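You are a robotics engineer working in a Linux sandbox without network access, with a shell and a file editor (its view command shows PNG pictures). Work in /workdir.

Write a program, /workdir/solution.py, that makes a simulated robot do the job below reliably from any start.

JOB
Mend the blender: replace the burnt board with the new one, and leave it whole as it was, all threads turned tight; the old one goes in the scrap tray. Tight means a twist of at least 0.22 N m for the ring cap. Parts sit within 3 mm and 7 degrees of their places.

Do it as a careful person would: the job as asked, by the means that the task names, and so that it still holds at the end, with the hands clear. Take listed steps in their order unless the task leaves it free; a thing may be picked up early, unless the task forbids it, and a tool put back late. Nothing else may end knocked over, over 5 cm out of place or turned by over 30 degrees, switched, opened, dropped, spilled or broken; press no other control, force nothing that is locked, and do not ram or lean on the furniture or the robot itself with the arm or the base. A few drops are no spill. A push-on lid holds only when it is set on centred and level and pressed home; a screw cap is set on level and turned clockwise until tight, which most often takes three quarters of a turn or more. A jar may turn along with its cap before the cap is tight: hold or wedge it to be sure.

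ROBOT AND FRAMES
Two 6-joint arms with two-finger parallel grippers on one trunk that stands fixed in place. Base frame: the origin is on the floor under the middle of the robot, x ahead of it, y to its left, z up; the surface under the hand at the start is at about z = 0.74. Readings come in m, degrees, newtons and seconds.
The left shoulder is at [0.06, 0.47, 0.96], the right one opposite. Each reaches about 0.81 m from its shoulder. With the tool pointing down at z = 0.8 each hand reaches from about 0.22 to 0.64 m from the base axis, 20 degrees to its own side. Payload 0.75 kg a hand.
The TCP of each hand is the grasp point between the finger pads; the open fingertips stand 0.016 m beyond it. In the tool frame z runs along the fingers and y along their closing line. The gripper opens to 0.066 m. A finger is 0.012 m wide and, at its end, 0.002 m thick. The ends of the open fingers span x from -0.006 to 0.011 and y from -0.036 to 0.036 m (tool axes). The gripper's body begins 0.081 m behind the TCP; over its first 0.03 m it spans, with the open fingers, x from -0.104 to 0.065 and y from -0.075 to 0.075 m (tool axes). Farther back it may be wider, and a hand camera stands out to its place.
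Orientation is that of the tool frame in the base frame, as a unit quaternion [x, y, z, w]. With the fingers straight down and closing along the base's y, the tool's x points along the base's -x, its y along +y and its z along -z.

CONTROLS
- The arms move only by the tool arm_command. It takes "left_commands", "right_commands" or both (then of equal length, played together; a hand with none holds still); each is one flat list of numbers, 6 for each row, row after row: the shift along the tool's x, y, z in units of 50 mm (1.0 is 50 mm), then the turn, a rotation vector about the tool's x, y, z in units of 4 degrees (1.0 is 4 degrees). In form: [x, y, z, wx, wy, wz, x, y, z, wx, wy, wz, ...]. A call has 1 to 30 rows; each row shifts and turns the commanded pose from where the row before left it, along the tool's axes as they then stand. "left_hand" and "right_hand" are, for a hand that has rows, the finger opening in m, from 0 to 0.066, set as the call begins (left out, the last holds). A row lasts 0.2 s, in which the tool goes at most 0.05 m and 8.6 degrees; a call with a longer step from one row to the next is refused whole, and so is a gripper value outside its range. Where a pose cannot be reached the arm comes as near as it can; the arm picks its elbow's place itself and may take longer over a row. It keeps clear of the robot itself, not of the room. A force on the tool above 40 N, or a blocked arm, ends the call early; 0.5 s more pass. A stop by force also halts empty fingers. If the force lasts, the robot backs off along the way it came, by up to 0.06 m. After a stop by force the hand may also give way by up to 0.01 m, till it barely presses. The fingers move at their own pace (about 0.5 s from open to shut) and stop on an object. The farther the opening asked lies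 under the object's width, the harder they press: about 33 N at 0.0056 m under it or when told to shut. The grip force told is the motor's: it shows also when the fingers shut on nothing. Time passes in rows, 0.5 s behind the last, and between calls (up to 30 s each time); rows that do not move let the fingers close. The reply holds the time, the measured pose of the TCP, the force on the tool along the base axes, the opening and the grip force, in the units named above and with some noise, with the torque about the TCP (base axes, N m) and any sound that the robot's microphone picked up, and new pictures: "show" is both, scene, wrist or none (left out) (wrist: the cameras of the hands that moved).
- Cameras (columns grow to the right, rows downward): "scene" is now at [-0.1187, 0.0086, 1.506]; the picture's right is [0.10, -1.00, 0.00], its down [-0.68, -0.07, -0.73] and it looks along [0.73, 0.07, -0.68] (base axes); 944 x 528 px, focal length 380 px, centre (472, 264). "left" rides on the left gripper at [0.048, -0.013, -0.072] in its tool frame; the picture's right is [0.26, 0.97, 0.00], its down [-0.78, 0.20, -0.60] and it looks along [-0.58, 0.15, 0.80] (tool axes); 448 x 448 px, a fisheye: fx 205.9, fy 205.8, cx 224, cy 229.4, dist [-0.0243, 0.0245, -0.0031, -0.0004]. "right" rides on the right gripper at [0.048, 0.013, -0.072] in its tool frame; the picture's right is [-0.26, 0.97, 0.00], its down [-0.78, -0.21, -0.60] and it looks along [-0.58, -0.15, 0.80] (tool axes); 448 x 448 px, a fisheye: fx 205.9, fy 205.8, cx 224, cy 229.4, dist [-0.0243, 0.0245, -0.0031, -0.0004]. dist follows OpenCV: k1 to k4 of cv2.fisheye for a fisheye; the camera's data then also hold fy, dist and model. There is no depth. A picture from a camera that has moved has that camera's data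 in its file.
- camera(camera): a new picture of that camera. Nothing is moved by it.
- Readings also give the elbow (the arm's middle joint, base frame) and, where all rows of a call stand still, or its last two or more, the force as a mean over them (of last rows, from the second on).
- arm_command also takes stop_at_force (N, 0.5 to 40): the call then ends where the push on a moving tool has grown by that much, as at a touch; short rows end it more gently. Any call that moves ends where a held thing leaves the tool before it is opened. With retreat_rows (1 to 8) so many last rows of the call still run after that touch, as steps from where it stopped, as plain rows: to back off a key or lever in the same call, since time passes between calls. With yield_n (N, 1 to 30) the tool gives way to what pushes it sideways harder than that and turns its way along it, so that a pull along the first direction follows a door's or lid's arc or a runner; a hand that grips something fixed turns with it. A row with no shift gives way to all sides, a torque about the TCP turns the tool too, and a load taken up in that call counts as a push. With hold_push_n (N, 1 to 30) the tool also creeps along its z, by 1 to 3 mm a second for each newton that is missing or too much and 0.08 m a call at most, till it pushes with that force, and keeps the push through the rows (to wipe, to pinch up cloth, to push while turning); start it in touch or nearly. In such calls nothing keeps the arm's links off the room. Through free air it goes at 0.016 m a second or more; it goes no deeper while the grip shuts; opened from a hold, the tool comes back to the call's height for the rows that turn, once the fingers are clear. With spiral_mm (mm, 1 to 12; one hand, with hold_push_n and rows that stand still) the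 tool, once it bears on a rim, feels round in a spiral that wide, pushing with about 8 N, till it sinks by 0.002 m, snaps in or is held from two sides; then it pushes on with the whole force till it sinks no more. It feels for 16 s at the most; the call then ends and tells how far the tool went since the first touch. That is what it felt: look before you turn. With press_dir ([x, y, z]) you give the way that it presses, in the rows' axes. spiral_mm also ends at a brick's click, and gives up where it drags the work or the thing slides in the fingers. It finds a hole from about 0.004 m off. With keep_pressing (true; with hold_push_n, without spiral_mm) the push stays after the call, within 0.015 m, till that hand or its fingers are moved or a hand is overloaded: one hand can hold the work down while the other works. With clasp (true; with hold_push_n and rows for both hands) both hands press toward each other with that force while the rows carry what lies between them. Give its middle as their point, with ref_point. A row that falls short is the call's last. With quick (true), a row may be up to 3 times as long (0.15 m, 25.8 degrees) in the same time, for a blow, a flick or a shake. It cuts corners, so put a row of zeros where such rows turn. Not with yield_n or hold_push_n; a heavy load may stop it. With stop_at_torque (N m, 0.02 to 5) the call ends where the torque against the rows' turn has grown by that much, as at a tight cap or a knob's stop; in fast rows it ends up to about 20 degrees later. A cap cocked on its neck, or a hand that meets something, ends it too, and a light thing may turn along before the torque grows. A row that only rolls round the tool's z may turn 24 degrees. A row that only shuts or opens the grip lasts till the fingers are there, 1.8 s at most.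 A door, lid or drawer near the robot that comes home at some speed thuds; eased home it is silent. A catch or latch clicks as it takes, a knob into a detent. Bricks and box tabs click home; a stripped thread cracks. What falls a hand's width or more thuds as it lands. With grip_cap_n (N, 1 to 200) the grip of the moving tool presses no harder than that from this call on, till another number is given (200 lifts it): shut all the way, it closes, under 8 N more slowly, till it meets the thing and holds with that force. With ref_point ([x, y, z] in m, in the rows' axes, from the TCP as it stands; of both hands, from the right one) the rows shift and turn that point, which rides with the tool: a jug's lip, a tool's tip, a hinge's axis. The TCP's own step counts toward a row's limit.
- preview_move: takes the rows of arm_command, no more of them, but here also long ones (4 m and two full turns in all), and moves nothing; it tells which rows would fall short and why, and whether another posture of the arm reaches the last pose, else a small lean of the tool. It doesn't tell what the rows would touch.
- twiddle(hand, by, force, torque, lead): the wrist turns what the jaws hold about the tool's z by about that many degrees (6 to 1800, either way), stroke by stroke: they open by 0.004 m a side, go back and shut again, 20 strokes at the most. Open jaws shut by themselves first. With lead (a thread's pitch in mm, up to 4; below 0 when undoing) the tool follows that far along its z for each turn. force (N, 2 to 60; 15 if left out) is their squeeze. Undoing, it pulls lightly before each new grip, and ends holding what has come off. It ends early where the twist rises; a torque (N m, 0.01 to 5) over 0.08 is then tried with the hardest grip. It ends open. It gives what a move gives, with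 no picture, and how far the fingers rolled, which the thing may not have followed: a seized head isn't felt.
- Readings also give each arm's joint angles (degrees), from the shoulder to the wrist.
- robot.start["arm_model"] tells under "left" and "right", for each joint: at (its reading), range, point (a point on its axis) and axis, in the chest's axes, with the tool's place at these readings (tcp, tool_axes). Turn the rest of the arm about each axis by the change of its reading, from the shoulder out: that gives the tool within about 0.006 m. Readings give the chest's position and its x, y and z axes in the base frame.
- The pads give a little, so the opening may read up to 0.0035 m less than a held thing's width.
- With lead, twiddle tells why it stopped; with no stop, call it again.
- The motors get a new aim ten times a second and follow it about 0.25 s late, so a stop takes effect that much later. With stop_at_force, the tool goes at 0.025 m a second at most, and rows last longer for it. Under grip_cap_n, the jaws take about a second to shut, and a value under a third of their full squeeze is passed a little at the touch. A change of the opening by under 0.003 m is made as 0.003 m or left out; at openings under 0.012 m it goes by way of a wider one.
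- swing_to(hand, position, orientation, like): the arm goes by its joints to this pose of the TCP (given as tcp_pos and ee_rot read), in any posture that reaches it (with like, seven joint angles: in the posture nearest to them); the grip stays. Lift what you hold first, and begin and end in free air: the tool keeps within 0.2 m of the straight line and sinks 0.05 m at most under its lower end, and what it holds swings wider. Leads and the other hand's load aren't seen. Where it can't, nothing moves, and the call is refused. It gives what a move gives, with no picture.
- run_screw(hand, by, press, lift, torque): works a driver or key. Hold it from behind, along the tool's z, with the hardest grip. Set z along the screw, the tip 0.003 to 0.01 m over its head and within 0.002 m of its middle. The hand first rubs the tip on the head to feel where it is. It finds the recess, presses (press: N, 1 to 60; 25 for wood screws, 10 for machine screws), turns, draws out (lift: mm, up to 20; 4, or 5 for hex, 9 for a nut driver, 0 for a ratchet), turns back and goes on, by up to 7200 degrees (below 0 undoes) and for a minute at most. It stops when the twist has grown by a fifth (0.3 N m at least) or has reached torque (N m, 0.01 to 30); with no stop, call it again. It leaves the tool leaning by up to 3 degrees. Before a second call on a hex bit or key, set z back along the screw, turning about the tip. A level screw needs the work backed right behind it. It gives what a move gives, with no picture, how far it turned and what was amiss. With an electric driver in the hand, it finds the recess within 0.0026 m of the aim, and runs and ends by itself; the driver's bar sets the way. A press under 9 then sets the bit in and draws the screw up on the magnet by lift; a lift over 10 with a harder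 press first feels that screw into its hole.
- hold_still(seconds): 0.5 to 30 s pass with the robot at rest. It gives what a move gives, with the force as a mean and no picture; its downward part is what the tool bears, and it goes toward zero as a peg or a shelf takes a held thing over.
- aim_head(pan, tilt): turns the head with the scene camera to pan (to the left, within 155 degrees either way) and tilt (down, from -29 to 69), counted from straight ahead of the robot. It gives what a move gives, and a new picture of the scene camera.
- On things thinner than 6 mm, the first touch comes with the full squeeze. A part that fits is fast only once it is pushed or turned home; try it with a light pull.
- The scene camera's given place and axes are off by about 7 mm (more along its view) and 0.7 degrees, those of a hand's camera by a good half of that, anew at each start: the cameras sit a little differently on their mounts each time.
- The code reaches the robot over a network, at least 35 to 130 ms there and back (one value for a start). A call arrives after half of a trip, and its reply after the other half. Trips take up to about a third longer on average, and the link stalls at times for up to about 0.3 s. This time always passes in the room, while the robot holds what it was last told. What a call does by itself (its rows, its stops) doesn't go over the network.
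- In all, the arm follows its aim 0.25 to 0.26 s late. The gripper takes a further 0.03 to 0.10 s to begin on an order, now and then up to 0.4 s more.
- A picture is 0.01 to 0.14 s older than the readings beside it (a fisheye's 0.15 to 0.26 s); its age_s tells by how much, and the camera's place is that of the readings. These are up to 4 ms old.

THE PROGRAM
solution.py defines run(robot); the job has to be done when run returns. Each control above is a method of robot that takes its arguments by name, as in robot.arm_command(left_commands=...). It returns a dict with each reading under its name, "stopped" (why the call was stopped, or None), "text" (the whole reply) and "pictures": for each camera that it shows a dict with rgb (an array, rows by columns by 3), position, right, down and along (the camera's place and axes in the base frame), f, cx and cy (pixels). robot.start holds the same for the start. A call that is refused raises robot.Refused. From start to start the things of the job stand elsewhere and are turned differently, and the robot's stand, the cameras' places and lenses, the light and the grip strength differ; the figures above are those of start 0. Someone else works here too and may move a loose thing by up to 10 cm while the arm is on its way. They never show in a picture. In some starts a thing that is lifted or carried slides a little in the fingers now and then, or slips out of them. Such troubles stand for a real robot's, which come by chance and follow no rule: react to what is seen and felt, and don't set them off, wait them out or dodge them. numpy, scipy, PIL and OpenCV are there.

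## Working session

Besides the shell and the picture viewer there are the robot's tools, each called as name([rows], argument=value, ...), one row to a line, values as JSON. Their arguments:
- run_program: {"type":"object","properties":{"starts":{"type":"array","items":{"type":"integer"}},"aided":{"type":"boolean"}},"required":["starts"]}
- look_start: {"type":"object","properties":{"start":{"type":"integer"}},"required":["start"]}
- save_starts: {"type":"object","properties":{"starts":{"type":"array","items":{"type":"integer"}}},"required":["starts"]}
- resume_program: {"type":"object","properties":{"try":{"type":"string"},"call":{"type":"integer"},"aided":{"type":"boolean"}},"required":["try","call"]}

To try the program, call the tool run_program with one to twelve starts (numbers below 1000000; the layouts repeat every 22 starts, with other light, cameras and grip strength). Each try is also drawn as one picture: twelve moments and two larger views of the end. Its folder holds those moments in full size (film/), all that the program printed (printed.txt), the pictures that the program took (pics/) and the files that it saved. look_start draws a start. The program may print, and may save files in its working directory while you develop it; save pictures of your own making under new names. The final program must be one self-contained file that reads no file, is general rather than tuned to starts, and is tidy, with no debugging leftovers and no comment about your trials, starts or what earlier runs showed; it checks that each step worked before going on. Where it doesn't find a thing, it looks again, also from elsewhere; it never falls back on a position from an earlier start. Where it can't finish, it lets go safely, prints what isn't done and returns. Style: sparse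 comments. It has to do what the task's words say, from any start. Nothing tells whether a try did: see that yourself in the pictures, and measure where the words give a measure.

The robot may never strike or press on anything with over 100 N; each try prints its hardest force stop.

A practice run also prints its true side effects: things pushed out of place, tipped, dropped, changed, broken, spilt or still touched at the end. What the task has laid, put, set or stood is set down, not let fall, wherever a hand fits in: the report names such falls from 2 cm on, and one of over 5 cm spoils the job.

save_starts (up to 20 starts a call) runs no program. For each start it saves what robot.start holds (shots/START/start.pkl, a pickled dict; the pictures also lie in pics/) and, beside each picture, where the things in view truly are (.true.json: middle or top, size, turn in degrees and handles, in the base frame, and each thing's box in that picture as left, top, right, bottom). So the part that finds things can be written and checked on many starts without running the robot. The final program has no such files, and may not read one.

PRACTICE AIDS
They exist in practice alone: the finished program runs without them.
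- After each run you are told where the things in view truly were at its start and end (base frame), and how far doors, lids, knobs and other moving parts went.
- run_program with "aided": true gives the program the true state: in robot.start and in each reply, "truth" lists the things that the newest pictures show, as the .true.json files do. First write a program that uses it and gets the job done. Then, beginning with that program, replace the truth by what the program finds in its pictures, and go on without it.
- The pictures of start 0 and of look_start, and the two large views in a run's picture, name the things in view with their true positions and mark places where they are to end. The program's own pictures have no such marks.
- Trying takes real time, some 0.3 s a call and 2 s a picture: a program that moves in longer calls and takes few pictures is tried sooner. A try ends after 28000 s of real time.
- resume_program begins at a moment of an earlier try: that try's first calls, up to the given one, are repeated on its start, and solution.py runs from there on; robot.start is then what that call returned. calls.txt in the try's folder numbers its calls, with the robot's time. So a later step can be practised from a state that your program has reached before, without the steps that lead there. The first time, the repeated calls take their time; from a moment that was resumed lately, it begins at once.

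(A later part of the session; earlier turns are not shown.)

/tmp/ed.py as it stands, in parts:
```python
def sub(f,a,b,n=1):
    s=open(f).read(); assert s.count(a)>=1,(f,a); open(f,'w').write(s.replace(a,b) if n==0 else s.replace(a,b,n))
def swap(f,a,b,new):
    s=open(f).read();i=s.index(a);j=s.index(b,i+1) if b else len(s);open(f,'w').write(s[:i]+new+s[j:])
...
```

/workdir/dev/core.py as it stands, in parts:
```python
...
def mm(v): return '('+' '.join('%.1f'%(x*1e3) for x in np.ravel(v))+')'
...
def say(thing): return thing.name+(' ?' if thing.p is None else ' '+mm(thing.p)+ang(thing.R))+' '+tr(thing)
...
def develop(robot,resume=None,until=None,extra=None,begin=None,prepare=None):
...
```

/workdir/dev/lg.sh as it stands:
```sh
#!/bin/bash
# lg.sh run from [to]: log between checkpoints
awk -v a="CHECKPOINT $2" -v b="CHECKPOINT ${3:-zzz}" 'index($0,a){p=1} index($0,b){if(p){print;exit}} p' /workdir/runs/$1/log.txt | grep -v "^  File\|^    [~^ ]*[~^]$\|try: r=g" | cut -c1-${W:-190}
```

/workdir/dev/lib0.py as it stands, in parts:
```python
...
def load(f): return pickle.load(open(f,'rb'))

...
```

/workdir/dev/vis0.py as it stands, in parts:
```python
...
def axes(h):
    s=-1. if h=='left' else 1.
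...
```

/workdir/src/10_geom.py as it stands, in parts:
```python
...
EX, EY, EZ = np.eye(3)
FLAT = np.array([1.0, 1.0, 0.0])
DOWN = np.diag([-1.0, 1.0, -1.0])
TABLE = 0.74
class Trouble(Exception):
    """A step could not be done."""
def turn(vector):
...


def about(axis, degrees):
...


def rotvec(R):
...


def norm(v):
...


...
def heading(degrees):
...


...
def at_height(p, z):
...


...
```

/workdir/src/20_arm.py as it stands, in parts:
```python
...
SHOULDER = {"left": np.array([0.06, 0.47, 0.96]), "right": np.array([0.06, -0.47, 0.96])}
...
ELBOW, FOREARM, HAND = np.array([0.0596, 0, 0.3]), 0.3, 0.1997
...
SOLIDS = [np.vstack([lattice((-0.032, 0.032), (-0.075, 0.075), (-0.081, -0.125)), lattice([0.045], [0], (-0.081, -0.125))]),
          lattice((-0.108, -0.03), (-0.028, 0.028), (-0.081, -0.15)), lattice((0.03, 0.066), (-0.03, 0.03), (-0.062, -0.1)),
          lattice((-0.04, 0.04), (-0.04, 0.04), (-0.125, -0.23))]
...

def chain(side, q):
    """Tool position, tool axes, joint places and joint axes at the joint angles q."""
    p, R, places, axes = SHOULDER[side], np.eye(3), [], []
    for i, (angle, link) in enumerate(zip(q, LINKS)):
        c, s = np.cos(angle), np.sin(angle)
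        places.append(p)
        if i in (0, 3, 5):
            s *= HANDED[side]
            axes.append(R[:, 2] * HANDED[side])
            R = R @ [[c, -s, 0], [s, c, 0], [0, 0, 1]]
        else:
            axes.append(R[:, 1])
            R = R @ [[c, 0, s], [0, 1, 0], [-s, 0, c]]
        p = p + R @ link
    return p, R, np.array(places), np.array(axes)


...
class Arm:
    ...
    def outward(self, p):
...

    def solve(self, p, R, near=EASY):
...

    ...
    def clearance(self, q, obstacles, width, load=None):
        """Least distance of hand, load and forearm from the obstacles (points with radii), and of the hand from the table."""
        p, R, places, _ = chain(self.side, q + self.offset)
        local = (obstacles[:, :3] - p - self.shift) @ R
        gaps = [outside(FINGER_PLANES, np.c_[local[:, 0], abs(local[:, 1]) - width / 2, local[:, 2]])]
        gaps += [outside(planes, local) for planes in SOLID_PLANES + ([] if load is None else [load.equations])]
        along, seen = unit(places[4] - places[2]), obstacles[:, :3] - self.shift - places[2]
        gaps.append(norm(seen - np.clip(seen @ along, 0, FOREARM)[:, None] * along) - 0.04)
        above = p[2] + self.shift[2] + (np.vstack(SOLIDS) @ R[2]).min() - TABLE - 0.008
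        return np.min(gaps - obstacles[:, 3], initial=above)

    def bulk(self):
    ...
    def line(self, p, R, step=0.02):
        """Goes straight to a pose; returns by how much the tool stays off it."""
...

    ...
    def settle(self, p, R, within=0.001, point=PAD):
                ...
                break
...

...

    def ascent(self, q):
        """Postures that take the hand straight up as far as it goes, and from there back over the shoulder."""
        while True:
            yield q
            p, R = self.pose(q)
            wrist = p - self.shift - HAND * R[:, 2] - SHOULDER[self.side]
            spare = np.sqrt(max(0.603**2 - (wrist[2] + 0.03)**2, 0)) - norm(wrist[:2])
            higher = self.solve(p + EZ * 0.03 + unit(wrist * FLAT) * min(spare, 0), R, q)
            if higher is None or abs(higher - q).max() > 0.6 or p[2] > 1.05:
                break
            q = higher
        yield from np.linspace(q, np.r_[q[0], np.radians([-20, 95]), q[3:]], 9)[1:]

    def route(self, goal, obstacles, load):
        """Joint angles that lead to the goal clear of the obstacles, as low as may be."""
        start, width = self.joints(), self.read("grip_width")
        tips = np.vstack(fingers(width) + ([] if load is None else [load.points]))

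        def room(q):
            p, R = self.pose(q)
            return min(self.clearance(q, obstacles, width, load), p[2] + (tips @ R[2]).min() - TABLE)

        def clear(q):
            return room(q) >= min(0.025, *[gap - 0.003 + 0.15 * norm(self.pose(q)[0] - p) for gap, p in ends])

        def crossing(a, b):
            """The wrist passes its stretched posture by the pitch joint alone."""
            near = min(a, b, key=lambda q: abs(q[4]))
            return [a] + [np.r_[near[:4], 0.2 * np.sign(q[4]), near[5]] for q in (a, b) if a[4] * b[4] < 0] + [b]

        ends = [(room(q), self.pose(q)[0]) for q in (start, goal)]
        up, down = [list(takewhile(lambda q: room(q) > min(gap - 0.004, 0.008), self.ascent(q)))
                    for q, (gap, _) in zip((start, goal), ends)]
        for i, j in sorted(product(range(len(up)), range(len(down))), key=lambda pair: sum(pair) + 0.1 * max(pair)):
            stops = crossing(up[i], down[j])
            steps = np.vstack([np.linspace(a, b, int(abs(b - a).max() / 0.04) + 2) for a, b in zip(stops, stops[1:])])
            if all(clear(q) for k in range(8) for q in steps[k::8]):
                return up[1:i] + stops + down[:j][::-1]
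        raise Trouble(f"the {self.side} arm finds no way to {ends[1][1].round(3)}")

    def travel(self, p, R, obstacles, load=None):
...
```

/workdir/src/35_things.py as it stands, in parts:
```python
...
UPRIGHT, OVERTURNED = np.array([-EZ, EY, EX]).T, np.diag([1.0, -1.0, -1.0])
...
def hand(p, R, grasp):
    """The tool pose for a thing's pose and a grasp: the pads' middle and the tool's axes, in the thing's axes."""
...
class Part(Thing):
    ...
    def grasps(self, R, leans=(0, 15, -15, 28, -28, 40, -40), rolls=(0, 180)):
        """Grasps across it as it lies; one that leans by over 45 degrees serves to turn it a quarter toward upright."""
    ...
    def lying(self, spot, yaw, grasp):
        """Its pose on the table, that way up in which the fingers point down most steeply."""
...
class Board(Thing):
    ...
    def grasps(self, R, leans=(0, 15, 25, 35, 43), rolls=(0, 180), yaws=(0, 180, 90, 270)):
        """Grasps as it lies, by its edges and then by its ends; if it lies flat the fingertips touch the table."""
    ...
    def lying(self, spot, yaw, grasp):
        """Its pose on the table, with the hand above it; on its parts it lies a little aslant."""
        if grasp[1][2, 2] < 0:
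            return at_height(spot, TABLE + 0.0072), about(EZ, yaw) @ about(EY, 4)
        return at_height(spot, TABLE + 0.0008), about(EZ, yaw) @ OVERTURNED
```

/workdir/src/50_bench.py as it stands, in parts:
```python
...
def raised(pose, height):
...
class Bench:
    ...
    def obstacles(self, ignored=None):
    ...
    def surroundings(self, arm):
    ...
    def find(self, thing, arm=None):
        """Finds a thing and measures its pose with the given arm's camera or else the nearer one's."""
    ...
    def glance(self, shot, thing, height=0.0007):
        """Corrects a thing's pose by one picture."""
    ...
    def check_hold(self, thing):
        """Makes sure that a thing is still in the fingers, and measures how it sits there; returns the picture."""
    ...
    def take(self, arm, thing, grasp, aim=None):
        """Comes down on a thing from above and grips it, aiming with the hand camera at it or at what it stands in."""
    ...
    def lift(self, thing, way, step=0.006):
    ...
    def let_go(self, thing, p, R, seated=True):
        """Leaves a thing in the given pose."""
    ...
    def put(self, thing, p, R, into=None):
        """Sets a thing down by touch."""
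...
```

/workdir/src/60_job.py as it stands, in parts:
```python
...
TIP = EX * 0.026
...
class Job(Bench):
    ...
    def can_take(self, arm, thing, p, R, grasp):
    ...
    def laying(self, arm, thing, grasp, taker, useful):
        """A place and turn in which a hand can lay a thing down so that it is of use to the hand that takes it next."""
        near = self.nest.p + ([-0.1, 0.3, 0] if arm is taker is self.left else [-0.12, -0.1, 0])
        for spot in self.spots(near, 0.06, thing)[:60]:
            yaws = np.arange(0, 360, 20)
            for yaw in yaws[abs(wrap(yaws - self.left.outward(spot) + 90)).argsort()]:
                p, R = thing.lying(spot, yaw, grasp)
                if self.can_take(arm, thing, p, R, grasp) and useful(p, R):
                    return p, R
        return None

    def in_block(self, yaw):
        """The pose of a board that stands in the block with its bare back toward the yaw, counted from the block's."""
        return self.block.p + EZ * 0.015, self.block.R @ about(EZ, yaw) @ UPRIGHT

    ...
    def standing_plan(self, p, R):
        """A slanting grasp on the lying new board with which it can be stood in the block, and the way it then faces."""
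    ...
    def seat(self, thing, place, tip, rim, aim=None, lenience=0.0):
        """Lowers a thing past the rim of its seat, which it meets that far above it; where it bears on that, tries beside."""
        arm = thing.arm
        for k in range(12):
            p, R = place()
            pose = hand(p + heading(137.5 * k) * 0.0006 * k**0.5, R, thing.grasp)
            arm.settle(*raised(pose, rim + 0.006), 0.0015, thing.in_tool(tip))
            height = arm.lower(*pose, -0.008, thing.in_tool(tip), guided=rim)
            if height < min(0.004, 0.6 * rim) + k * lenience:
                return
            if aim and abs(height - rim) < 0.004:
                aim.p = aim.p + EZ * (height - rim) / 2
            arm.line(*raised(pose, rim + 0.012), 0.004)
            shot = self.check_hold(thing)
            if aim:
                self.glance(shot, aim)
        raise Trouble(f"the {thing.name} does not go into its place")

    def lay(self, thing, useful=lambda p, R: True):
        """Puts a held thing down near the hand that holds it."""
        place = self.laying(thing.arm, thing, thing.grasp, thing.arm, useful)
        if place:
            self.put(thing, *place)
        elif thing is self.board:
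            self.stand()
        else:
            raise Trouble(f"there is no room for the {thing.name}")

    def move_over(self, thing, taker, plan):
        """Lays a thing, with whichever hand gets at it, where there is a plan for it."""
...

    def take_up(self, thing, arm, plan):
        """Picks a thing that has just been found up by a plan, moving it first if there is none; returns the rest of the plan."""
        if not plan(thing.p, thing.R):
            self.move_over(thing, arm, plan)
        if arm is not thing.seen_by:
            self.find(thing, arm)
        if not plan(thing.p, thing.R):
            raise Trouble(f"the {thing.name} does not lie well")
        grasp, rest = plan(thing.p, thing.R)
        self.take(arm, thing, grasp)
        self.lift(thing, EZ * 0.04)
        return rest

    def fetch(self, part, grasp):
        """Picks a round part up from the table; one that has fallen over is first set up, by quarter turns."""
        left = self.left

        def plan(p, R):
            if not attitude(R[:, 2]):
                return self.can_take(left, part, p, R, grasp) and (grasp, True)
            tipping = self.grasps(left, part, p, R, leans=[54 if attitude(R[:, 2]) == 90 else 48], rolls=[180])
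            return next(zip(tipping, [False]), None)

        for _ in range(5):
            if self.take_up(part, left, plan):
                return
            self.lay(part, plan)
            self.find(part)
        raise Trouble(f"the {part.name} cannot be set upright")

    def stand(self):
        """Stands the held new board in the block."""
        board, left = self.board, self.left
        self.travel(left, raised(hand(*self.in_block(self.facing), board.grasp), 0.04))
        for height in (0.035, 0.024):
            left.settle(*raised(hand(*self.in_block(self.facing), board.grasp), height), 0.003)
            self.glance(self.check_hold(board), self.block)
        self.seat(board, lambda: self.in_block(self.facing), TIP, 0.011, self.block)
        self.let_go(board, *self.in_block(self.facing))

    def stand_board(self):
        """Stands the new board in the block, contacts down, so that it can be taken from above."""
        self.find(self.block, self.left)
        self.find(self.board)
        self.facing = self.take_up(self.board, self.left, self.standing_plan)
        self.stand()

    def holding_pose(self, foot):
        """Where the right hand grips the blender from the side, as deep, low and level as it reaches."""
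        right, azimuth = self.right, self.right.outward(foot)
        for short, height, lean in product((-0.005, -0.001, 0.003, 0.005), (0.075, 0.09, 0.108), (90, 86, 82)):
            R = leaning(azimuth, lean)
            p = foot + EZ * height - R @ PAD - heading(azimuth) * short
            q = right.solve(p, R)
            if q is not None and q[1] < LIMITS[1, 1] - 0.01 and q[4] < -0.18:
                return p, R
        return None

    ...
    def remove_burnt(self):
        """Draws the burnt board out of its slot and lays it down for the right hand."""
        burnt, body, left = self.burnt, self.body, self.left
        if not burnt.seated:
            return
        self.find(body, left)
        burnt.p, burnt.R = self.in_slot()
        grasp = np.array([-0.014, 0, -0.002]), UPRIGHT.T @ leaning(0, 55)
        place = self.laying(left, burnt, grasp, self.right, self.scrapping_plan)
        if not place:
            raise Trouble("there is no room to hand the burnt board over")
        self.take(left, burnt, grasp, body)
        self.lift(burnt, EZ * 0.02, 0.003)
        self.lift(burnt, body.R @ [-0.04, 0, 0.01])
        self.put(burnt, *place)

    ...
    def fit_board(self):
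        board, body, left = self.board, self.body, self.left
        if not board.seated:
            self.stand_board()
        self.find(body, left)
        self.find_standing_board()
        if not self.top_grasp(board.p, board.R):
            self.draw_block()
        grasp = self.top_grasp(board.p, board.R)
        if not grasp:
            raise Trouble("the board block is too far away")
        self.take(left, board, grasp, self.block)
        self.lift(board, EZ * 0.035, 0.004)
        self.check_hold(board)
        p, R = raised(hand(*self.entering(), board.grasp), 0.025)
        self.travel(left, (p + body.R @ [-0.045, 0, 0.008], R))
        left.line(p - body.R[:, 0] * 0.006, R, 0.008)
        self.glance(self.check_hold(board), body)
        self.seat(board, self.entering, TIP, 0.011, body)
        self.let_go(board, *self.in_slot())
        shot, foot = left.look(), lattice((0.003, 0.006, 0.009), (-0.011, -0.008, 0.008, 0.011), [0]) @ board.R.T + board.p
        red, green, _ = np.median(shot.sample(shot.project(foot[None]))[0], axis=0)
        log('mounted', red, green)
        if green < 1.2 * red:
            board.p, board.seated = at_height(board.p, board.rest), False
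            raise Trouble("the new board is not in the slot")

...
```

```bash
cd /workdir && cp -r src dev/src_old12 && cat > /tmp/e.py <<'EOF'
import sys; sys.path.insert(0,'dev')
from ed import *
sub(J,'''        arm = thing.arm
        for k in range(12):
            p, R = place()''','''        arm, axes = thing.arm, thing.grasp[1]
        for k in range(12):
            p, R = place()''')
sub(J,'''            if height < min(0.004, 0.6 * rim) + k * lenience:
                return
            if aim and abs(height - rim) < 0.004:
                aim.p = aim.p + EZ * (height - rim) / 2
            arm.line(*raised(pose, rim + 0.012), 0.004)
            shot = self.check_hold(thing)
            if aim:
                self.glance(shot, aim)
''','''            if height < 0.6 * min(rim, 0.013) + k * lenience:
                return
            arm.line(*raised(pose, rim + 0.012), 0.004)
            shot = self.check_hold(thing)
            if norm(rotvec(axes.T @ thing.grasp[1])) > 0.22:
                raise Trouble(f"the {thing.name} has turned in the fingers")
            if aim:
                aim.p = aim.p + EZ * np.clip(height - rim, 0, 0.006) / 2
                self.glance(shot, aim)
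''')
sub(J,'self.block.p + EZ * 0.015,','self.block.p + EZ * 0.014,')
sub(J,'self.seat(board, self.entering, TIP, 0.011, body)','self.seat(board, self.entering, TIP, 0.0135, body)')
sub(J,'''        if place:
            self.put(thing, *place)
        elif thing is self.board:
            self.stand()
        else:
            raise Trouble(f"there is no room for the {thing.name}")
''','''        if not place:
            raise Trouble(f"there is no room for the {thing.name}")
        self.put(thing, *place)
''')
swap(J,'    def stand(self):','    def holding_pose','''    def stand_board(self):
        """Stands the new board in the block, contacts down, so that it can be taken from above."""
        board, left = self.board, self.left
        self.find(self.block, left)
        self.find(board)
        self.facing = self.take_up(board, left, self.standing_plan)
        place = partial(self.in_block, self.facing)
        self.travel(left, raised(hand(*place(), board.grasp), 0.041))
        for height in (0.036, 0.025):
            left.settle(*raised(hand(*place(), board.grasp), height), 0.003)
            self.glance(self.check_hold(board), self.block)
        self.seat(board, place, TIP, 0.0115, self.block)
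        self.let_go(board, *place())

''')
swap(T,'''        """Its pose on the table, with the hand above it; on its parts it lies a little aslant."""''',None,'') if False else None
sub(T,'''        """Its pose on the table, with the hand above it; on its parts it lies a little aslant."""
        if grasp[1][2, 2] < 0:
            return at_height(spot, TABLE + 0.0072), about(EZ, yaw) @ about(EY, 4)
        return at_height(spot, TABLE + 0.0008), about(EZ, yaw) @ OVERTURNED
''','''        """Its pose on the table, with the hand above it and the held end raised as far as the hand needs."""
        z, R = (0.0072, about(EY, 4)) if grasp[1][2, 2] < 0 else (0.0008, OVERTURNED)
        for tilt in np.radians(range(0, 50, 5)):
            pose = at_height(spot, TABLE + z + 0.026 * np.sin(tilt)), about(EZ, yaw) @ turn(EY * tilt) @ R
            if headroom(*hand(*pose, grasp)) > 0:
                break
        return pose
''')
sub(A,'''        above = p[2] + self.shift[2] + (np.vstack(SOLIDS) @ R[2]).min() - TABLE - 0.008
        return np.min(gaps - obstacles[:, 3], initial=above)
''','''        return np.min(gaps - obstacles[:, 3], initial=headroom(p + self.shift, R))
''')
sub(A,'''def chain(side, q):''','''def headroom(p, R):
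    """How much lower the gripper's body may come over the table."""
    return p[2] + (np.vstack(SOLIDS) @ R[2]).min() - TABLE - 0.008


def chain(side, q):''')
EOF
cat dev/ed.py; python /tmp/e.py; W=200 dev/lg.sh 075_start126 scrap_burnt fit_board | grep -v "refine\|^ *line\|^ *travel\|^ *grip\|^ *pic" | head -70
```

```text
def sub(f,a,b,n=1):
    s=open(f).read(); assert s.count(a)>=1,(f,a); open(f,'w').write(s.replace(a,b) if n==0 else s.replace(a,b,n))
def swap(f,a,b,new):
    s=open(f).read();i=s.index(a);j=s.index(b,i+1) if b else len(s);open(f,'w').write(s[:i]+new+s[j:])
G='src/10_geom.py';A='src/20_arm.py';S='src/30_sight.py';T='src/35_things.py';C='src/40_calib.py';B='src/50_bench.py';J='src/60_job.py'
== CHECKPOINT scrap_burnt call 433 t 899.3 real 372 cpu 29
find scrap tray
  inspect scrap tray (452.0 -138.0 775.0)[yaw 6.0 z [ 0.  0. 90.]] TRUE [0.46, -0.13, 0.757] yaw -90.0 tilt 0 z [0.74, 0.775]
    search [('0.69', '(453.0 -136.0 775.0)', 0)]
  inspect -> True scrap tray (452.5 -136.1 776.2)[yaw -0.1 z [ 0.2 -0.2 89.7]] TRUE [0.46, -0.13, 0.757] yaw -90.0 tilt 0 z [0.74, 0.775]
find -> None scrap tray (452.5 -136.1 776.2)[yaw -0.1 z [ 0.2 -0.2 89.7]] TRUE [0.46, -0.13, 0.757] yaw -90.0 tilt 0 z [0.74, 0.775]
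find burnt board
  inspect burnt board (280.0 70.0 740.8)[yaw 160.0 z [  0.   0. -90.]] TRUE [0.287, 0.073, 0.745] yaw -109.0 tilt 90 z [0.74, 0.75]
    search [('0.53', '(280.0 70.0 741.0)', 162)]
    search [('0.54', '(282.0 71.0 747.0)', 162)]
    search [('0.44', '(284.0 71.0 754.0)', 162)]
  inspect -> True burnt board (280.6 70.0 740.6)[yaw 160.0 z [  0.9   1.6 -88.2]] TRUE [0.287, 0.073, 0.745] yaw -109.0 tilt 90 z [0.74, 0.75]
find -> None burnt board (280.6 70.0 740.6)[yaw 160.0 z [  0.9   1.6 -88.2]] TRUE [0.287, 0.073, 0.745] yaw -109.0 tilt 90 z [0.74, 0.75]
find burnt board
  inspect burnt board (280.6 70.0 740.6)[yaw 160.0 z [  0.9   1.6 -88.2]] TRUE [0.287, 0.073, 0.745] yaw -109.0 tilt 90 z [0.74, 0.75]
    search [('0.51', '(280.6 68.0 741.0)', 162)]
    search [('0.51', '(281.6 68.0 747.0)', 162)]
    search [('0.39', '(284.6 67.0 754.0)', 162)]
  inspect -> True burnt board (280.1 68.3 739.6)[yaw 159.8 z [  1.8  -2.1 -87.2]] TRUE [0.287, 0.073, 0.745] yaw -109.0 tilt 90 z [0.74, 0.75]
find -> None burnt board (280.1 68.3 739.6)[yaw 159.8 z [  1.8  -2.1 -87.2]] TRUE [0.287, 0.073, 0.745] yaw -109.0 tilt 90 z [0.74, 0.75]
Traceback (most recent call last):
core.Trouble: the burnt board does not lie well

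find scrap tray
  inspect scrap tray (452.5 -136.1 776.2)[yaw -0.1 z [ 0.2 -0.2 89.7]] TRUE [0.46, -0.13, 0.757] yaw -90.0 tilt 0 z [0.74, 0.775]
    search [('0.70', '(452.5 -136.1 776.2)', 0)]
  inspect -> True scrap tray (452.2 -136.2 776.2)[yaw -0.1 z [ 0.2 -0.3 89.6]] TRUE [0.46, -0.13, 0.757] yaw -90.0 tilt 0 z [0.74, 0.775]
find -> None scrap tray (452.2 -136.2 776.2)[yaw -0.1 z [ 0.2 -0.3 89.6]] TRUE [0.46, -0.13, 0.757] yaw -90.0 tilt 0 z [0.74, 0.775]
find burnt board
  inspect burnt board (280.1 68.3 739.6)[yaw 159.8 z [  1.8  -2.1 -87.2]] TRUE [0.287, 0.073, 0.745] yaw -109.0 tilt 90 z [0.74, 0.75]
    search [('0.54', '(280.1 70.3 741.0)', 162)]
    search [('0.54', '(282.1 70.3 747.0)', 162)]
    search [('0.45', '(284.1 71.3 754.0)', 162)]
  inspect -> True burnt board (281.0 70.1 742.0)[yaw 160.3 z [  1.4   0.2 -88.6]] TRUE [0.287, 0.073, 0.745] yaw -109.0 tilt 90 z [0.74, 0.75]
find -> None burnt board (281.0 70.1 742.0)[yaw 160.3 z [  1.4   0.2 -88.6]] TRUE [0.287, 0.073, 0.745] yaw -109.0 tilt 90 z [0.74, 0.75]
find burnt board
  inspect burnt board (281.0 70.1 742.0)[yaw 160.3 z [  1.4   0.2 -88.6]] TRUE [0.287, 0.073, 0.745] yaw -109.0 tilt 90 z [0.74, 0.75]
    search [('0.51', '(281.0 68.1 741.0)', 162)]
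    search [('0.51', '(282.0 68.1 747.0)', 162)]
    search [('0.41', '(285.0 67.1 754.0)', 162)]
  inspect -> True burnt board (280.2 68.3 739.4)[yaw 159.9 z [  2.4  -2.6 -86.5]] TRUE [0.287, 0.073, 0.745] yaw -109.0 tilt 90 z [0.74, 0.75]
find -> None burnt board (280.2 68.3 739.4)[yaw 159.9 z [  2.4  -2.6 -86.5]] TRUE [0.287, 0.073, 0.745] yaw -109.0 tilt 90 z [0.74, 0.75]
Traceback (most recent call last):
core.Trouble: the burnt board does not lie well

find scrap tray
  inspect scrap tray (452.2 -136.2 776.2)[yaw -0.1 z [ 0.2 -0.3 89.6]] TRUE [0.46, -0.13, 0.757] yaw -90.0 tilt 0 z [0.74, 0.775]
    search [('0.70', '(453.2 -136.2 776.2)', 0)]
  inspect -> True scrap tray (452.5 -136.2 775.9)[yaw -0.1 z [ 0.  -0.1 89.9]] TRUE [0.46, -0.13, 0.757] yaw -90.0 tilt 0 z [0.74, 0.775]
find -> None scrap tray (452.5 -136.2 775.9)[yaw -0.1 z [ 0.  -0.1 89.9]] TRUE [0.46, -0.13, 0.757] yaw -90.0 tilt 0 z [0.74, 0.775]
find burnt board
  inspect burnt board (280.2 68.3 739.4)[yaw 159.9 z [  2.4  -2.6 -86.5]] TRUE [0.287, 0.073, 0.745] yaw -109.0 tilt 90 z [0.74, 0.75]
    search [('0.54', '(280.2 70.3 741.0)', 162)]
    search [('0.54', '(282.2 70.3 747.0)', 162)]
    search [('0.45', '(284.2 71.3 754.0)', 162)]
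  inspect -> True burnt board (280.8 70.1 741.6)[yaw 160.2 z [  1.5  -0.2 -88.5]] TRUE [0.287, 0.073, 0.745] yaw -109.0 tilt 90 z [0.74, 0.75]
find -> None burnt board (280.8 70.1 741.6)[yaw 160.2 z [  1.5  -0.2 -88.5]] TRUE [0.287, 0.073, 0.745] yaw -109.0 tilt 90 z [0.74, 0.75]
find burnt board
  inspect burnt board (280.8 70.1 741.6)[yaw 160.2 z [  1.5  -0.2 -88.5]] TRUE [0.287, 0.073, 0.745] yaw -109.0 tilt 90 z [0.74, 0.75]
    search [('0.51', '(280.8 68.1 741.0)', 162)]
    search [('0.51', '(281.8 68.1 747.0)', 162)]
    search [('0.41', '(284.8 67.1 754.0)', 162)]
  inspect -> True burnt board (280.1 68.3 739.2)[yaw 160.5 z [  1.4  -1.1 -88.2]] TRUE [0.287, 0.073, 0.745] yaw -109.0 tilt 90 z [0.74, 0.75]
find -> None burnt board (280.1 68.3 739.2)[yaw 160.5 z [  1.4  -1.1 -88.2]] TRUE [0.287, 0.073, 0.745] yaw -109.0 tilt 90 z [0.74, 0.75]
```

```bash
cd /workdir && cat dev/dry.py; W=200 dev/lg.sh 075_start121 stand_board remove_knob | grep -v "refine\|^ *line\|^ *grip\|^ *pic" | head -50
```

```text
"""kinematic dry run of the planning with perfect vision"""
import sys; sys.path.insert(0,'/workdir/dev')
import core,json
from core import *
class Fake:
    Refused=RuntimeError
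    def __init__(s,start):
        s.start=start;s.r=dict(start);s.q={h:np.radians(np.delete(start[h+'_joint angles'],2)) for h in('left','right')};s.t=0;s.n=0;s.cmd=dict(s.q)
    def out(s):
        for h,q in s.q.items(): s.r[h+'_joint angles']=np.insert(np.degrees(q),2,0);s.r[h+'_tcp_pos']=chain(h,q)[0]
        s.n+=1;s.r.setdefault('left_wrist_torque',[0,0,0]);s.r.update(left_wrist_force=[0,0,0],stopped=None,text='heard: snap',t=s.t);return dict(s.r)
def send(self,commands,still=2,**o):
    stops=[self.command,*commands];rows=[r for a,b in zip(stops,stops[1:]) for r in self.rows(a,b)]
    self.command=stops[-1];f=self.robot;f.q[self.side]=stops[-1];f.t+=.2*(len(rows)+still)+.6;self.readings.update(f.out());self.heard+='snap'
def swing(self,q): send(self,[q])
core.lag=lambda s,q:np.zeros((2,6));Arm.send=send;Arm.swing=swing
def grip(self,w,force=200):
    if w==0:
        j=JOB[0];pad=self.pose()[0]+self.pose()[1]@PAD
        f=sys._getframe(1)
        while f.f_code.co_name=='wrapper': f=f.f_back
        w=f.f_locals.get('width',.056 if self.side=='right' else .052)-.001
    self.robot.r[self.side+'_grip_width']=self.readings[self.side+'_grip_width']=w;return w
Arm.grip=grip
class FS:
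    def __init__(s,a): s.c=a.pose()[0]+a.pose()[1]@a.eye[0]
    def camera(s): return s.c,0
    def project(s,p): return p
    def sample(s,p): return p*0+[0,1,0]
def look(self): COUNT[0]+=1;return FS(self)
Arm.look=look
def survey(self):
    for arm in self.arms: arm.swing(arm.solve(*self.home(arm)))
    for arm in self.arms: self.look_around(arm)
    B,K,N,ky,ny=self.case;self.nest.p=at_height(B,NEST_TOP)
    for part, top in ((self.body, BODY_TOP), (self.shell, SHELL_TOP), (self.ring, RING_TOP), (self.knob, KNOB_TOP)): part.p,part.R=at_height(B,top),np.eye(3)
    self.block.p,self.block.R=at_height(K,BLOCK_TOP),about(EZ,ky);self.tray.p=at_height(B+[.04,-.3,0],TRAY_TOP);self.board.p,self.board.R=self.board.lying(N,ny,(0,DOWN))
    if N[2]>.748: self.board.p,self.board.R=at_height(N,.754),about(EZ,ny)@about(EY,-11)
    self.cloud=np.array([[self.foot+.5*(z-.74),B[1]+y,z,.015] for y in np.arange(-.4,.03,.03) for z in np.arange(.77,1,.03)])
    bare=(CELLS[...,0]>B[0]-.22)&(CELLS[...,1]<B[1]+.58)&~((CELLS[...,0]>self.foot)&(CELLS[...,1]<B[1]+.03))
    self.room = cv2.distanceTransform(np.pad(np.uint8(bare), 1), cv2.DIST_L2, 5)[1:-1, 1:-1] * CELL
Job.survey=survey;core.refine=lambda o,s,p,R,*a,**k:(1,p,R)
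def inspect(self,arm,thing,*a,**k):
    self.retire(*[o for o in self.arms if o is not arm]);v=self.vantages(arm,thing)
    for pose in v: self.travel(arm,pose);arm.grip(OPEN);arm.look()
    if not v: raise RuntimeError('no vantage '+thing.name+arm.side)
    if thing in self.seats and thing.p[2]>.9 and self.left.robot.turned>0: thing.p=self.seats[thing][0]
    return True
Job.inspect=inspect;Job.glance=lambda *a,**k:None
def check(self,thing,shot=None): thing.arm.look();thing.follow()
Job.check_hold=check
def lower(self,p,R,to=0,*a,**k):
    self.line(p+EZ*to,R);self.line(p+EZ*max(to,0),R);return max(to,0)
Arm.lower=lower
_wind=Job.wind
def wind(self,grasp,a,b,*x,**k):
    _wind(self,grasp,a,b,*x,**k);self.left.robot.turned+=(a-b)*(self.left.read('grip_width')<.06)
    self.left.robot.r['left_wrist_torque']=self.left.readings['left_wrist_torque']=np.array([0,0,.5*(self.left.robot.turned>0)]);
Job.wind=wind;core.shell_stayed=core.spindle_stayed=lambda *a:True
Job.feel=lambda s,p,a,b:(s.left.line(*hand(p,s.radial(p,b),s.shell.grasp)),a-9*(a>b)+18*(a<b))[1]
def case(n):
    T={t['name']:t for t in json.load(open(f'/workdir/shots/{n}/pics/000_scene.true.json'))['things'] if 'centre' in t}
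    for c in('left','right'): T.update({t['name']:t for t in json.load(open(f'/workdir/shots/{n}/pics/000_{c}.true.json'))['things'] if 'centre' in t})
    B=np.array(T['top knob']['centre']);b=T.get('new board') or dict(centre={7:[.534,.157,.744]}[n],yaw=0)
    return B,(np.array([.681,.345,0]) if n==4 else B+[.06,.2,0]),np.array(b['centre']),-12.5*(n==4),(b['yaw']+90)
def dry(c,foot,verbose=False):
    robot=Fake(pickle.load(open('/workdir/shots/0/start.pkl','rb')));robot.turned=0;job=JOB[0]=Job(robot);job.case=c;job.foot=foot;t=time.time();msg='ok'
    for step in job.steps():
        log('==',step.__name__)
        try: step()
        except Exception as e: msg=step.__name__+' '+repr(e);log(traceback.format_exc());break
    return '%s calls %d t %.0f pics %d cpu %.0f'%(msg,robot.n,robot.t,COUNT[0],time.time()-t)
if __name__=='__main__':
    LOG[0]=open('/tmp/dry.txt','w');instrument()
    for n in map(int,sys.argv[1:]):
        c=case(n);COUNT[0]=0;log('######',n);print(n,c[0][:2],c[2][:2],c[4],dry(c,max(c[0][0]+.13,c[2][0]+.06 if c[2][1]<c[0][1]+.06 else 0)),flush=True)
== CHECKPOINT stand_board call 111 t 245.4 real 127 cpu 23
find board block
  inspect board block (528.0 382.0 757.0)[yaw 6.0 z [ 0.  0. 90.]] TRUE [0.53, 0.37, 0.748] yaw -90.0 tilt 0 z [0.74, 0.757]
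    travel -> l (519.2 401.7 823.8) err (-0.9 2.7 8.5) q [  3.  26. 100.  21.  45.  65.]
    travel -> l (527.5 377.0 827.0) err (2.1 -0.1 8.7) q [ 11.  33.  86.   4.  59. -86.]
    search [('0.73', '(528.0 382.0 757.0)', 0)]
  inspect -> True board block (528.1 382.6 757.9)[yaw 1.4 z [ 0.1 -0.1 89.8]] TRUE [0.53, 0.37, 0.748] yaw -90.0 tilt 0 z [0.74, 0.757]
find -> None board block (528.1 382.6 757.9)[yaw 1.4 z [ 0.1 -0.1 89.8]] TRUE [0.53, 0.37, 0.748] yaw -90.0 tilt 0 z [0.74, 0.757]
find new board
  inspect new board (392.0 212.0 745.0)[yaw -120.0 z [ 0.  0. 90.]] TRUE [0.391, 0.204, 0.744] yaw 148.0 tilt 86 z [0.737, 0.751]
    travel -> l (370.5 213.2 811.8) err (4.0 -4.1 9.0) q [  45.   20.  115.  -16.   36. -164.]
    travel -> l (372.9 222.0 811.8) err (-0.3 -0.3 -5.0) q [  38.   19.  120.    4.   26. -131.]
    search [('0.53', '(392.0 212.0 741.0)', -120)]
    search [('0.61', '(392.0 213.0 747.0)', -120)]
    search [('0.55', '(393.0 214.0 754.0)', -120)]
  inspect -> True new board (392.8 213.1 747.9)[yaw -120.8 z [-2.  -0.1 88. ]] TRUE [0.391, 0.204, 0.744] yaw 148.0 tilt 86 z [0.737, 0.751]
find -> None new board (392.8 213.1 747.9)[yaw -120.8 z [-2.  -0.1 88. ]] TRUE [0.391, 0.204, 0.744] yaw 148.0 tilt 86 z [0.737, 0.751]
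take new board (392.8 213.1 747.9)[yaw -120.8 z [-2.  -0.1 88. ]] TRUE [0.391, 0.204, 0.744] yaw 148.0 tilt 86 z [0.737, 0.751]
Traceback (most recent call last):
core.Trouble: the left arm finds no way to [0.388 0.215 0.802]

find board block
  inspect board block (528.1 382.6 757.9)[yaw 1.4 z [ 0.1 -0.1 89.8]] TRUE [0.53, 0.37, 0.748] yaw -90.0 tilt 0 z [0.74, 0.757]
    travel -> l (519.3 402.2 824.7) err (3.9 -1.3 9.8) q [ 3. 27. 99. 21. 44. 66.]
    travel -> l (527.7 377.6 827.9) err (1.4 1.8 8.3) q [ 11.  33.  86.   4.  59. -85.]
    search [('0.74', '(528.1 382.6 757.9)', 0)]
  inspect -> True board block (528.3 382.3 757.5)[yaw 1.2 z [ 0.2 -0.1 89.8]] TRUE [0.53, 0.37, 0.748] yaw -90.0 tilt 0 z [0.74, 0.757]
find -> None board block (528.3 382.3 757.5)[yaw 1.2 z [ 0.2 -0.1 89.8]] TRUE [0.53, 0.37, 0.748] yaw -90.0 tilt 0 z [0.74, 0.757]
find new board
  inspect new board (392.8 213.1 747.9)[yaw -120.8 z [-2.  -0.1 88. ]] TRUE [0.391, 0.204, 0.744] yaw 148.0 tilt 86 z [0.737, 0.751]
    travel -> l (371.2 214.2 814.7) err (3.1 -2.8 7.9) q [  45.   19.  115.  -16.   36. -164.]
    travel -> l (373.6 223.0 814.7) err (-0.3 -0.9 -4.5) q [  39.   18.  120.    3.   27. -130.]
    search [('0.53', '(391.8 212.1 741.0)', -120)]
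    search [('0.60', '(392.8 213.1 747.0)', -120)]
    search [('0.54', '(392.8 214.1 754.0)', -120)]
  inspect -> True new board (392.7 213.0 747.9)[yaw -120.8 z [-2.2  0.5 87.7]] TRUE [0.391, 0.204, 0.744] yaw 148.0 tilt 86 z [0.737, 0.751]
find -> None new board (392.7 213.0 747.9)[yaw -120.8 z [-2.2  0.5 87.7]] TRUE [0.391, 0.204, 0.744] yaw 148.0 tilt 86 z [0.737, 0.751]
take new board (392.7 213.0 747.9)[yaw -120.8 z [-2.2  0.5 87.7]] TRUE [0.391, 0.204, 0.744] yaw 148.0 tilt 86 z [0.737, 0.751]
  travel -> l (393.2 213.9 797.1) err (1.5 -2.0 6.8) q [ 53.  37.  95. -33.  67. -48.]
  glance new board (392.7 213.0 747.9)[yaw -120.8 z [-2.2  0.5 87.7]] TRUE [0.391, 0.204, 0.744] yaw 148.0 tilt 86 z [0.737, 0.751]
  glance -> None new board (392.4 213.3 748.1)[yaw -121.0 z [-2.2  0.5 87.7]] TRUE [0.391, 0.204, 0.744] yaw 148.0 tilt 86 z [0.737, 0.751]
  lower (392.9 214.3 757.3)
```

```bash
cd /workdir && cat > /tmp/t1.py <<'EOF'
import sys; sys.path.insert(0,'/workdir/dev')
from core import *
n,job=pickle.load(open('runs/075_start121/ck_stand_board.pkl','rb'))
d=pickle.load(open(sorted(glob.glob('runs/075_start121/p*inspect-new*'))[1],'rb'))
job.left.readings.update(d['read'])
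d2=pickle.load(open(sorted(glob.glob('runs/075_start121/p*inspect-block*')+glob.glob('runs/075_start121/p*inspect-board*'))[2],'rb'))
b=job.board;b.p,b.R,_=d2['things']['new board'];job.block.p,job.block.R,_=d2['things']['board block']
print(say(b) if 0 else b.p,job.standing_plan(b.p,b.R))
L=job.left
for g in list(job.grasps(L,b,b.p,b.R))[:6]:
    pose=raised(hand(b.p,b.R,g),.04);q=L.solve(*pose);ob=job.surroundings(L)
    print(mm(pose[0]),np.degrees(q).round(),[round(L.clearance(x,ob,.066)*1e3) for x in L.ascent(q)])
    try: print(len(L.route(q,ob,None)))
    except Trouble as e: print(e)
EOF
python /tmp/t1.py
```

```text
[0.3928 0.2131 0.7479] None
(388.0 215.3 802.1) [ 42.  20. 136.  32. -21. -21.] [26, 34, 40, 12, -3, 58, 80, 147, 220, 289, 298]
the left arm finds no way to [0.388 0.215 0.802]
```

```bash
cd /workdir && cat > /tmp/e.py <<'EOF'
import sys; sys.path.insert(0,'dev')
from ed import *
sub(A,'''    def ascent(self, q):
        """Postures that take the hand straight up as far as it goes, and from there back over the shoulder."""''','''    def ascent(self, q, back):
        """Postures that take the hand up, straight or also backward, as far as it goes, and from there over the shoulder."""''')
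sub(A,'''            wrist = p - self.shift - HAND * R[:, 2] - SHOULDER[self.side]
            spare''','''            p = p - back * FLAT * R[:, 2]
            wrist = p - self.shift - HAND * R[:, 2] - SHOULDER[self.side]
            spare''')
swap(A,'''        up, down = [list(takewhile''','''        raise Trouble(f"the {self.side} arm finds no way''','''        for back in (0, 0.03):
            up, down = [list(takewhile(lambda q: room(q) > min(gap - 0.004, 0.008), self.ascent(q, back)))
                        for q, (gap, _) in zip((start, goal), ends)]
            for i, j in sorted(product(range(len(up)), range(len(down))), key=lambda pair: sum(pair) + 0.1 * max(pair)):
                stops = crossing(up[i], down[j])
                steps = np.vstack([np.linspace(a, b, int(abs(b - a).max() / 0.04) + 2) for a, b in zip(stops, stops[1:])])
                if all(clear(q) for k in range(8) for q in steps[k::8]):
                    return up[1:i] + stops + down[:j][::-1]
''')
swap(J,'''    def take_up(self''','''    def fetch(self''','''    def take_up(self, thing, arm, plan):
        """Picks a thing that has just been found up by a plan, moving it first if there is none; returns the rest of the plan."""
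        for _ in range(5):
            if not plan(thing.p, thing.R):
                self.move_over(thing, arm, plan)
            elif arm is not thing.seen_by:
                self.find(thing, arm)
            else:
                grasp, rest = plan(thing.p, thing.R)
                self.take(arm, thing, grasp)
                self.lift(thing, EZ * 0.04)
                return rest
        raise Trouble(f"the {thing.name} does not lie well")

''')
sub(J,'''                if self.can_take(arm, thing, p, R, grasp) and useful(p, R):
''','''                if self.can_take(arm, thing, p, R, grasp) and useful(p, R) and useful(p + heading(taker.outward(p)) * 0.014, R):
''')
EOF
python /tmp/e.py; sed -i 's/L.ascent(q)/L.ascent(q,.03)/' /tmp/t1.py; python /tmp/t1.py
cat > /tmp/t2.py <<'EOF'
import sys; sys.path.insert(0,'/workdir/dev')
from core import *
n,job=pickle.load(open('runs/075_start121/ck_stand_board.pkl','rb'))
b=job.board
for leans in [(0,15,25,35,43),(0,15,25,30,35,39,43,48,53)]:
  for d in(.07,.086,.10,.12):
    row=''
    for az in range(0,360,30):
        ok=0
        for yaw in range(0,180,20):
            b.p,b.R=b.lying(job.nest.p+heading(az)*d,yaw,(0,DOWN)) if 0 else (at_height(job.nest.p+heading(az)*d,.7472),about(EZ,yaw)@about(EY,4))
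            ok+=any(next(job.grasps(a,b,b.p,b.R,leans=leans),None) for a in job.arms)
        row+=' %d'%ok
    print(len(leans),d,row,flush=True)
EOF
python /tmp/t2.py
```

```text
[0.3928 0.2131 0.7479] None
(388.0 215.3 802.1) [ 42.  20. 136.  32. -21. -21.] [26, 33, 33, 37, 42, 55, 74, 98, 122, 141, 157, 167, 179, 194, 207, 220, 232, 227]
8
5 0.07  0 1 6 2 6 7 9 8 8 2 0 0
5 0.086  3 7 9 9 9 9 9 9 9 5 1 0
5 0.1  5 9 9 9 9 9 9 9 9 9 3 0
5 0.12  6 9 9 9 9 9 9 9 9 9 2 0
9 0.07  0 1 6 2 6 7 9 8 8 2 0 0
9 0.086  3 7 9 9 9 9 9 9 9 6 1 0
9 0.1  5 9 9 9 9 9 9 9 9 9 3 0
9 0.12  6 9 9 9 9 9 9 9 9 9 3 0
```

```bash
cd /workdir && nproc && (for a in "0 1 2 3 4" "5 6 7 8 9" "10 11 12 13 14" "15 16 17 18 19"; do python dev/dry.py $a > /tmp/d_${a%% *}.txt 2>&1 & done; wait; cat /tmp/d_0.txt /tmp/d_5.txt /tmp/d_10.txt /tmp/d_15.txt); grep CHECKPOINT runs/075_start119/log.txt runs/075_start45/log.txt | grep fit_board
```

```text
2
0 [0.42 0.07] [ 0.519 -0.025] 126.0 ok calls 653 t 1572 pics 103 cpu 27
1 [0.47 0.12] [ 0.456 -0.015] -66.0 ok calls 645 t 1531 pics 101 cpu 21
2 [0.47 0.17] [0.625 0.343] 112.0 ok calls 645 t 1565 pics 101 cpu 21
3 [0.52 0.17] [0.637 0.375] 98.0 ok calls 645 t 1525 pics 101 cpu 21
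4 [0.52 0.17] [0.637 0.351] -24.0 ok calls 660 t 1554 pics 104 cpu 21
5 [0.47 0.12] [0.654 0.311] 175.0 ok calls 645 t 1525 pics 101 cpu 22
6 [0.42 0.12] [0.481 0.225] 94.0 ok calls 645 t 1560 pics 101 cpu 22
7 [0.42 0.12] [0.534 0.157] -90.0 ok calls 625 t 1511 pics 97 cpu 21
8 [0.52 0.17] [0.441 0.385] 152.0 ok calls 625 t 1478 pics 97 cpu 21
9 [0.47 0.07] [0.51  0.174] -31.0 ok calls 645 t 1528 pics 101 cpu 23
10 [0.47 0.17] [0.354 0.262] -5.0 ok calls 645 t 1565 pics 101 cpu 24
11 [0.47 0.17] [0.39  0.204] 238.0 ok calls 645 t 1554 pics 101 cpu 22
12 [0.42 0.22] [0.395 0.411] 203.0 ok calls 625 t 1498 pics 97 cpu 21
13 [0.42 0.12] [0.515 0.181] 14.0 ok calls 645 t 1551 pics 101 cpu 22
14 [0.47 0.12] [0.604 0.15 ] 60.0 ok calls 645 t 1528 pics 101 cpu 21
15 [0.42 0.12] [0.301 0.239] 80.0 ok calls 645 t 1557 pics 101 cpu 23
16 [0.42 0.17] [0.612 0.379] -36.0 ok calls 625 t 1518 pics 97 cpu 21
17 [0.37 0.12] [ 0.364 -0.015] 259.0 ok calls 645 t 1550 pics 101 cpu 22
18 [0.47 0.12] [0.576 0.235] -11.0 ok calls 625 t 1485 pics 97 cpu 21
19 [0.47 0.07] [0.471 0.189] 217.0 ok calls 625 t 1471 pics 97 cpu 21
runs/075_start119/log.txt:== CHECKPOINT fit_board call 545 t 1107.3 real 433 cpu 35
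runs/075_start45/log.txt:== CHECKPOINT fit_board call 543 t 1156.1 real 450 cpu 35
```

```bash
cd /workdir && cat > solution.py <<'EOF'
import sys; sys.path.insert(0,'/workdir/dev')
from core import *
def prep(job,robot):
    seat=Job.seat;n=[0]
    def s(self,thing,place,tip,rim,*a,**k):
        if rim==0.0135 and not n[0]:
            n[0]=1;raise Trouble('forced')
        return seat(self,thing,place,tip,rim,*a,**k)
    Job.seat=s
def run(robot): develop(robot,until='fit_shell',prepare=prep)
EOF
```

```text
(no output)
```

resume_program(try="075_start119", call=545, aided=true)

```text
start 119: the program ran to its end; ended at 1697 s after 317 calls; force stops 0; side effects: none; picture: runs/076_start119/film.png
truly, at the start (base frame, m): new board middle [0.51, 0.174, 0.744], turned -121.0 degrees; handle shell middle [0.47, 0.07, 0.903], turned -90.0 degrees; ring cap middle [0.47, 0.07, 0.947], turned -90.0 degrees; top knob middle [0.47, 0.07, 0.96], turned -90.0 degrees; scrap tray top [0.51, -0.23, 0.744], turned -90.0 degrees; blender body middle [0.47, 0.07, 0.854], turned -90.0 degrees; scrap tray middle [0.51, -0.23, 0.757], turned -90.0 degrees
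truly, at the end (base frame, m): new board middle [0.459, 0.07, 0.899], turned -87.0 degrees; handle shell middle [0.527, 0.371, 0.777], turned -52.0 degrees; ring cap middle [0.464, 0.549, 0.746], turned 138.0 degrees; top knob middle [0.496, 0.459, 0.746], turned -47.0 degrees; burnt board middle [0.514, -0.228, 0.749], turned 119.0 degrees; scrap tray top [0.51, -0.23, 0.744], turned -90.0 degrees; blender body middle [0.47, 0.07, 0.854], turned -87.0 degrees; board block middle [0.528, 0.27, 0.748], turned -92.0 degrees; scrap tray middle [0.51, -0.23, 0.757], turned -90.0 degrees; leaflet middle [0.766, -0.199, 0.873], turned -76.0 degrees
resuming ('075_start119', 'fit_board')
fit_board: forced
fit_board: the fingers have not got the new board
fit_board: the fingers do not get down beside the new board
fit_board: the fingers do not get down beside the new board
DONE 1696.8 862 42
```

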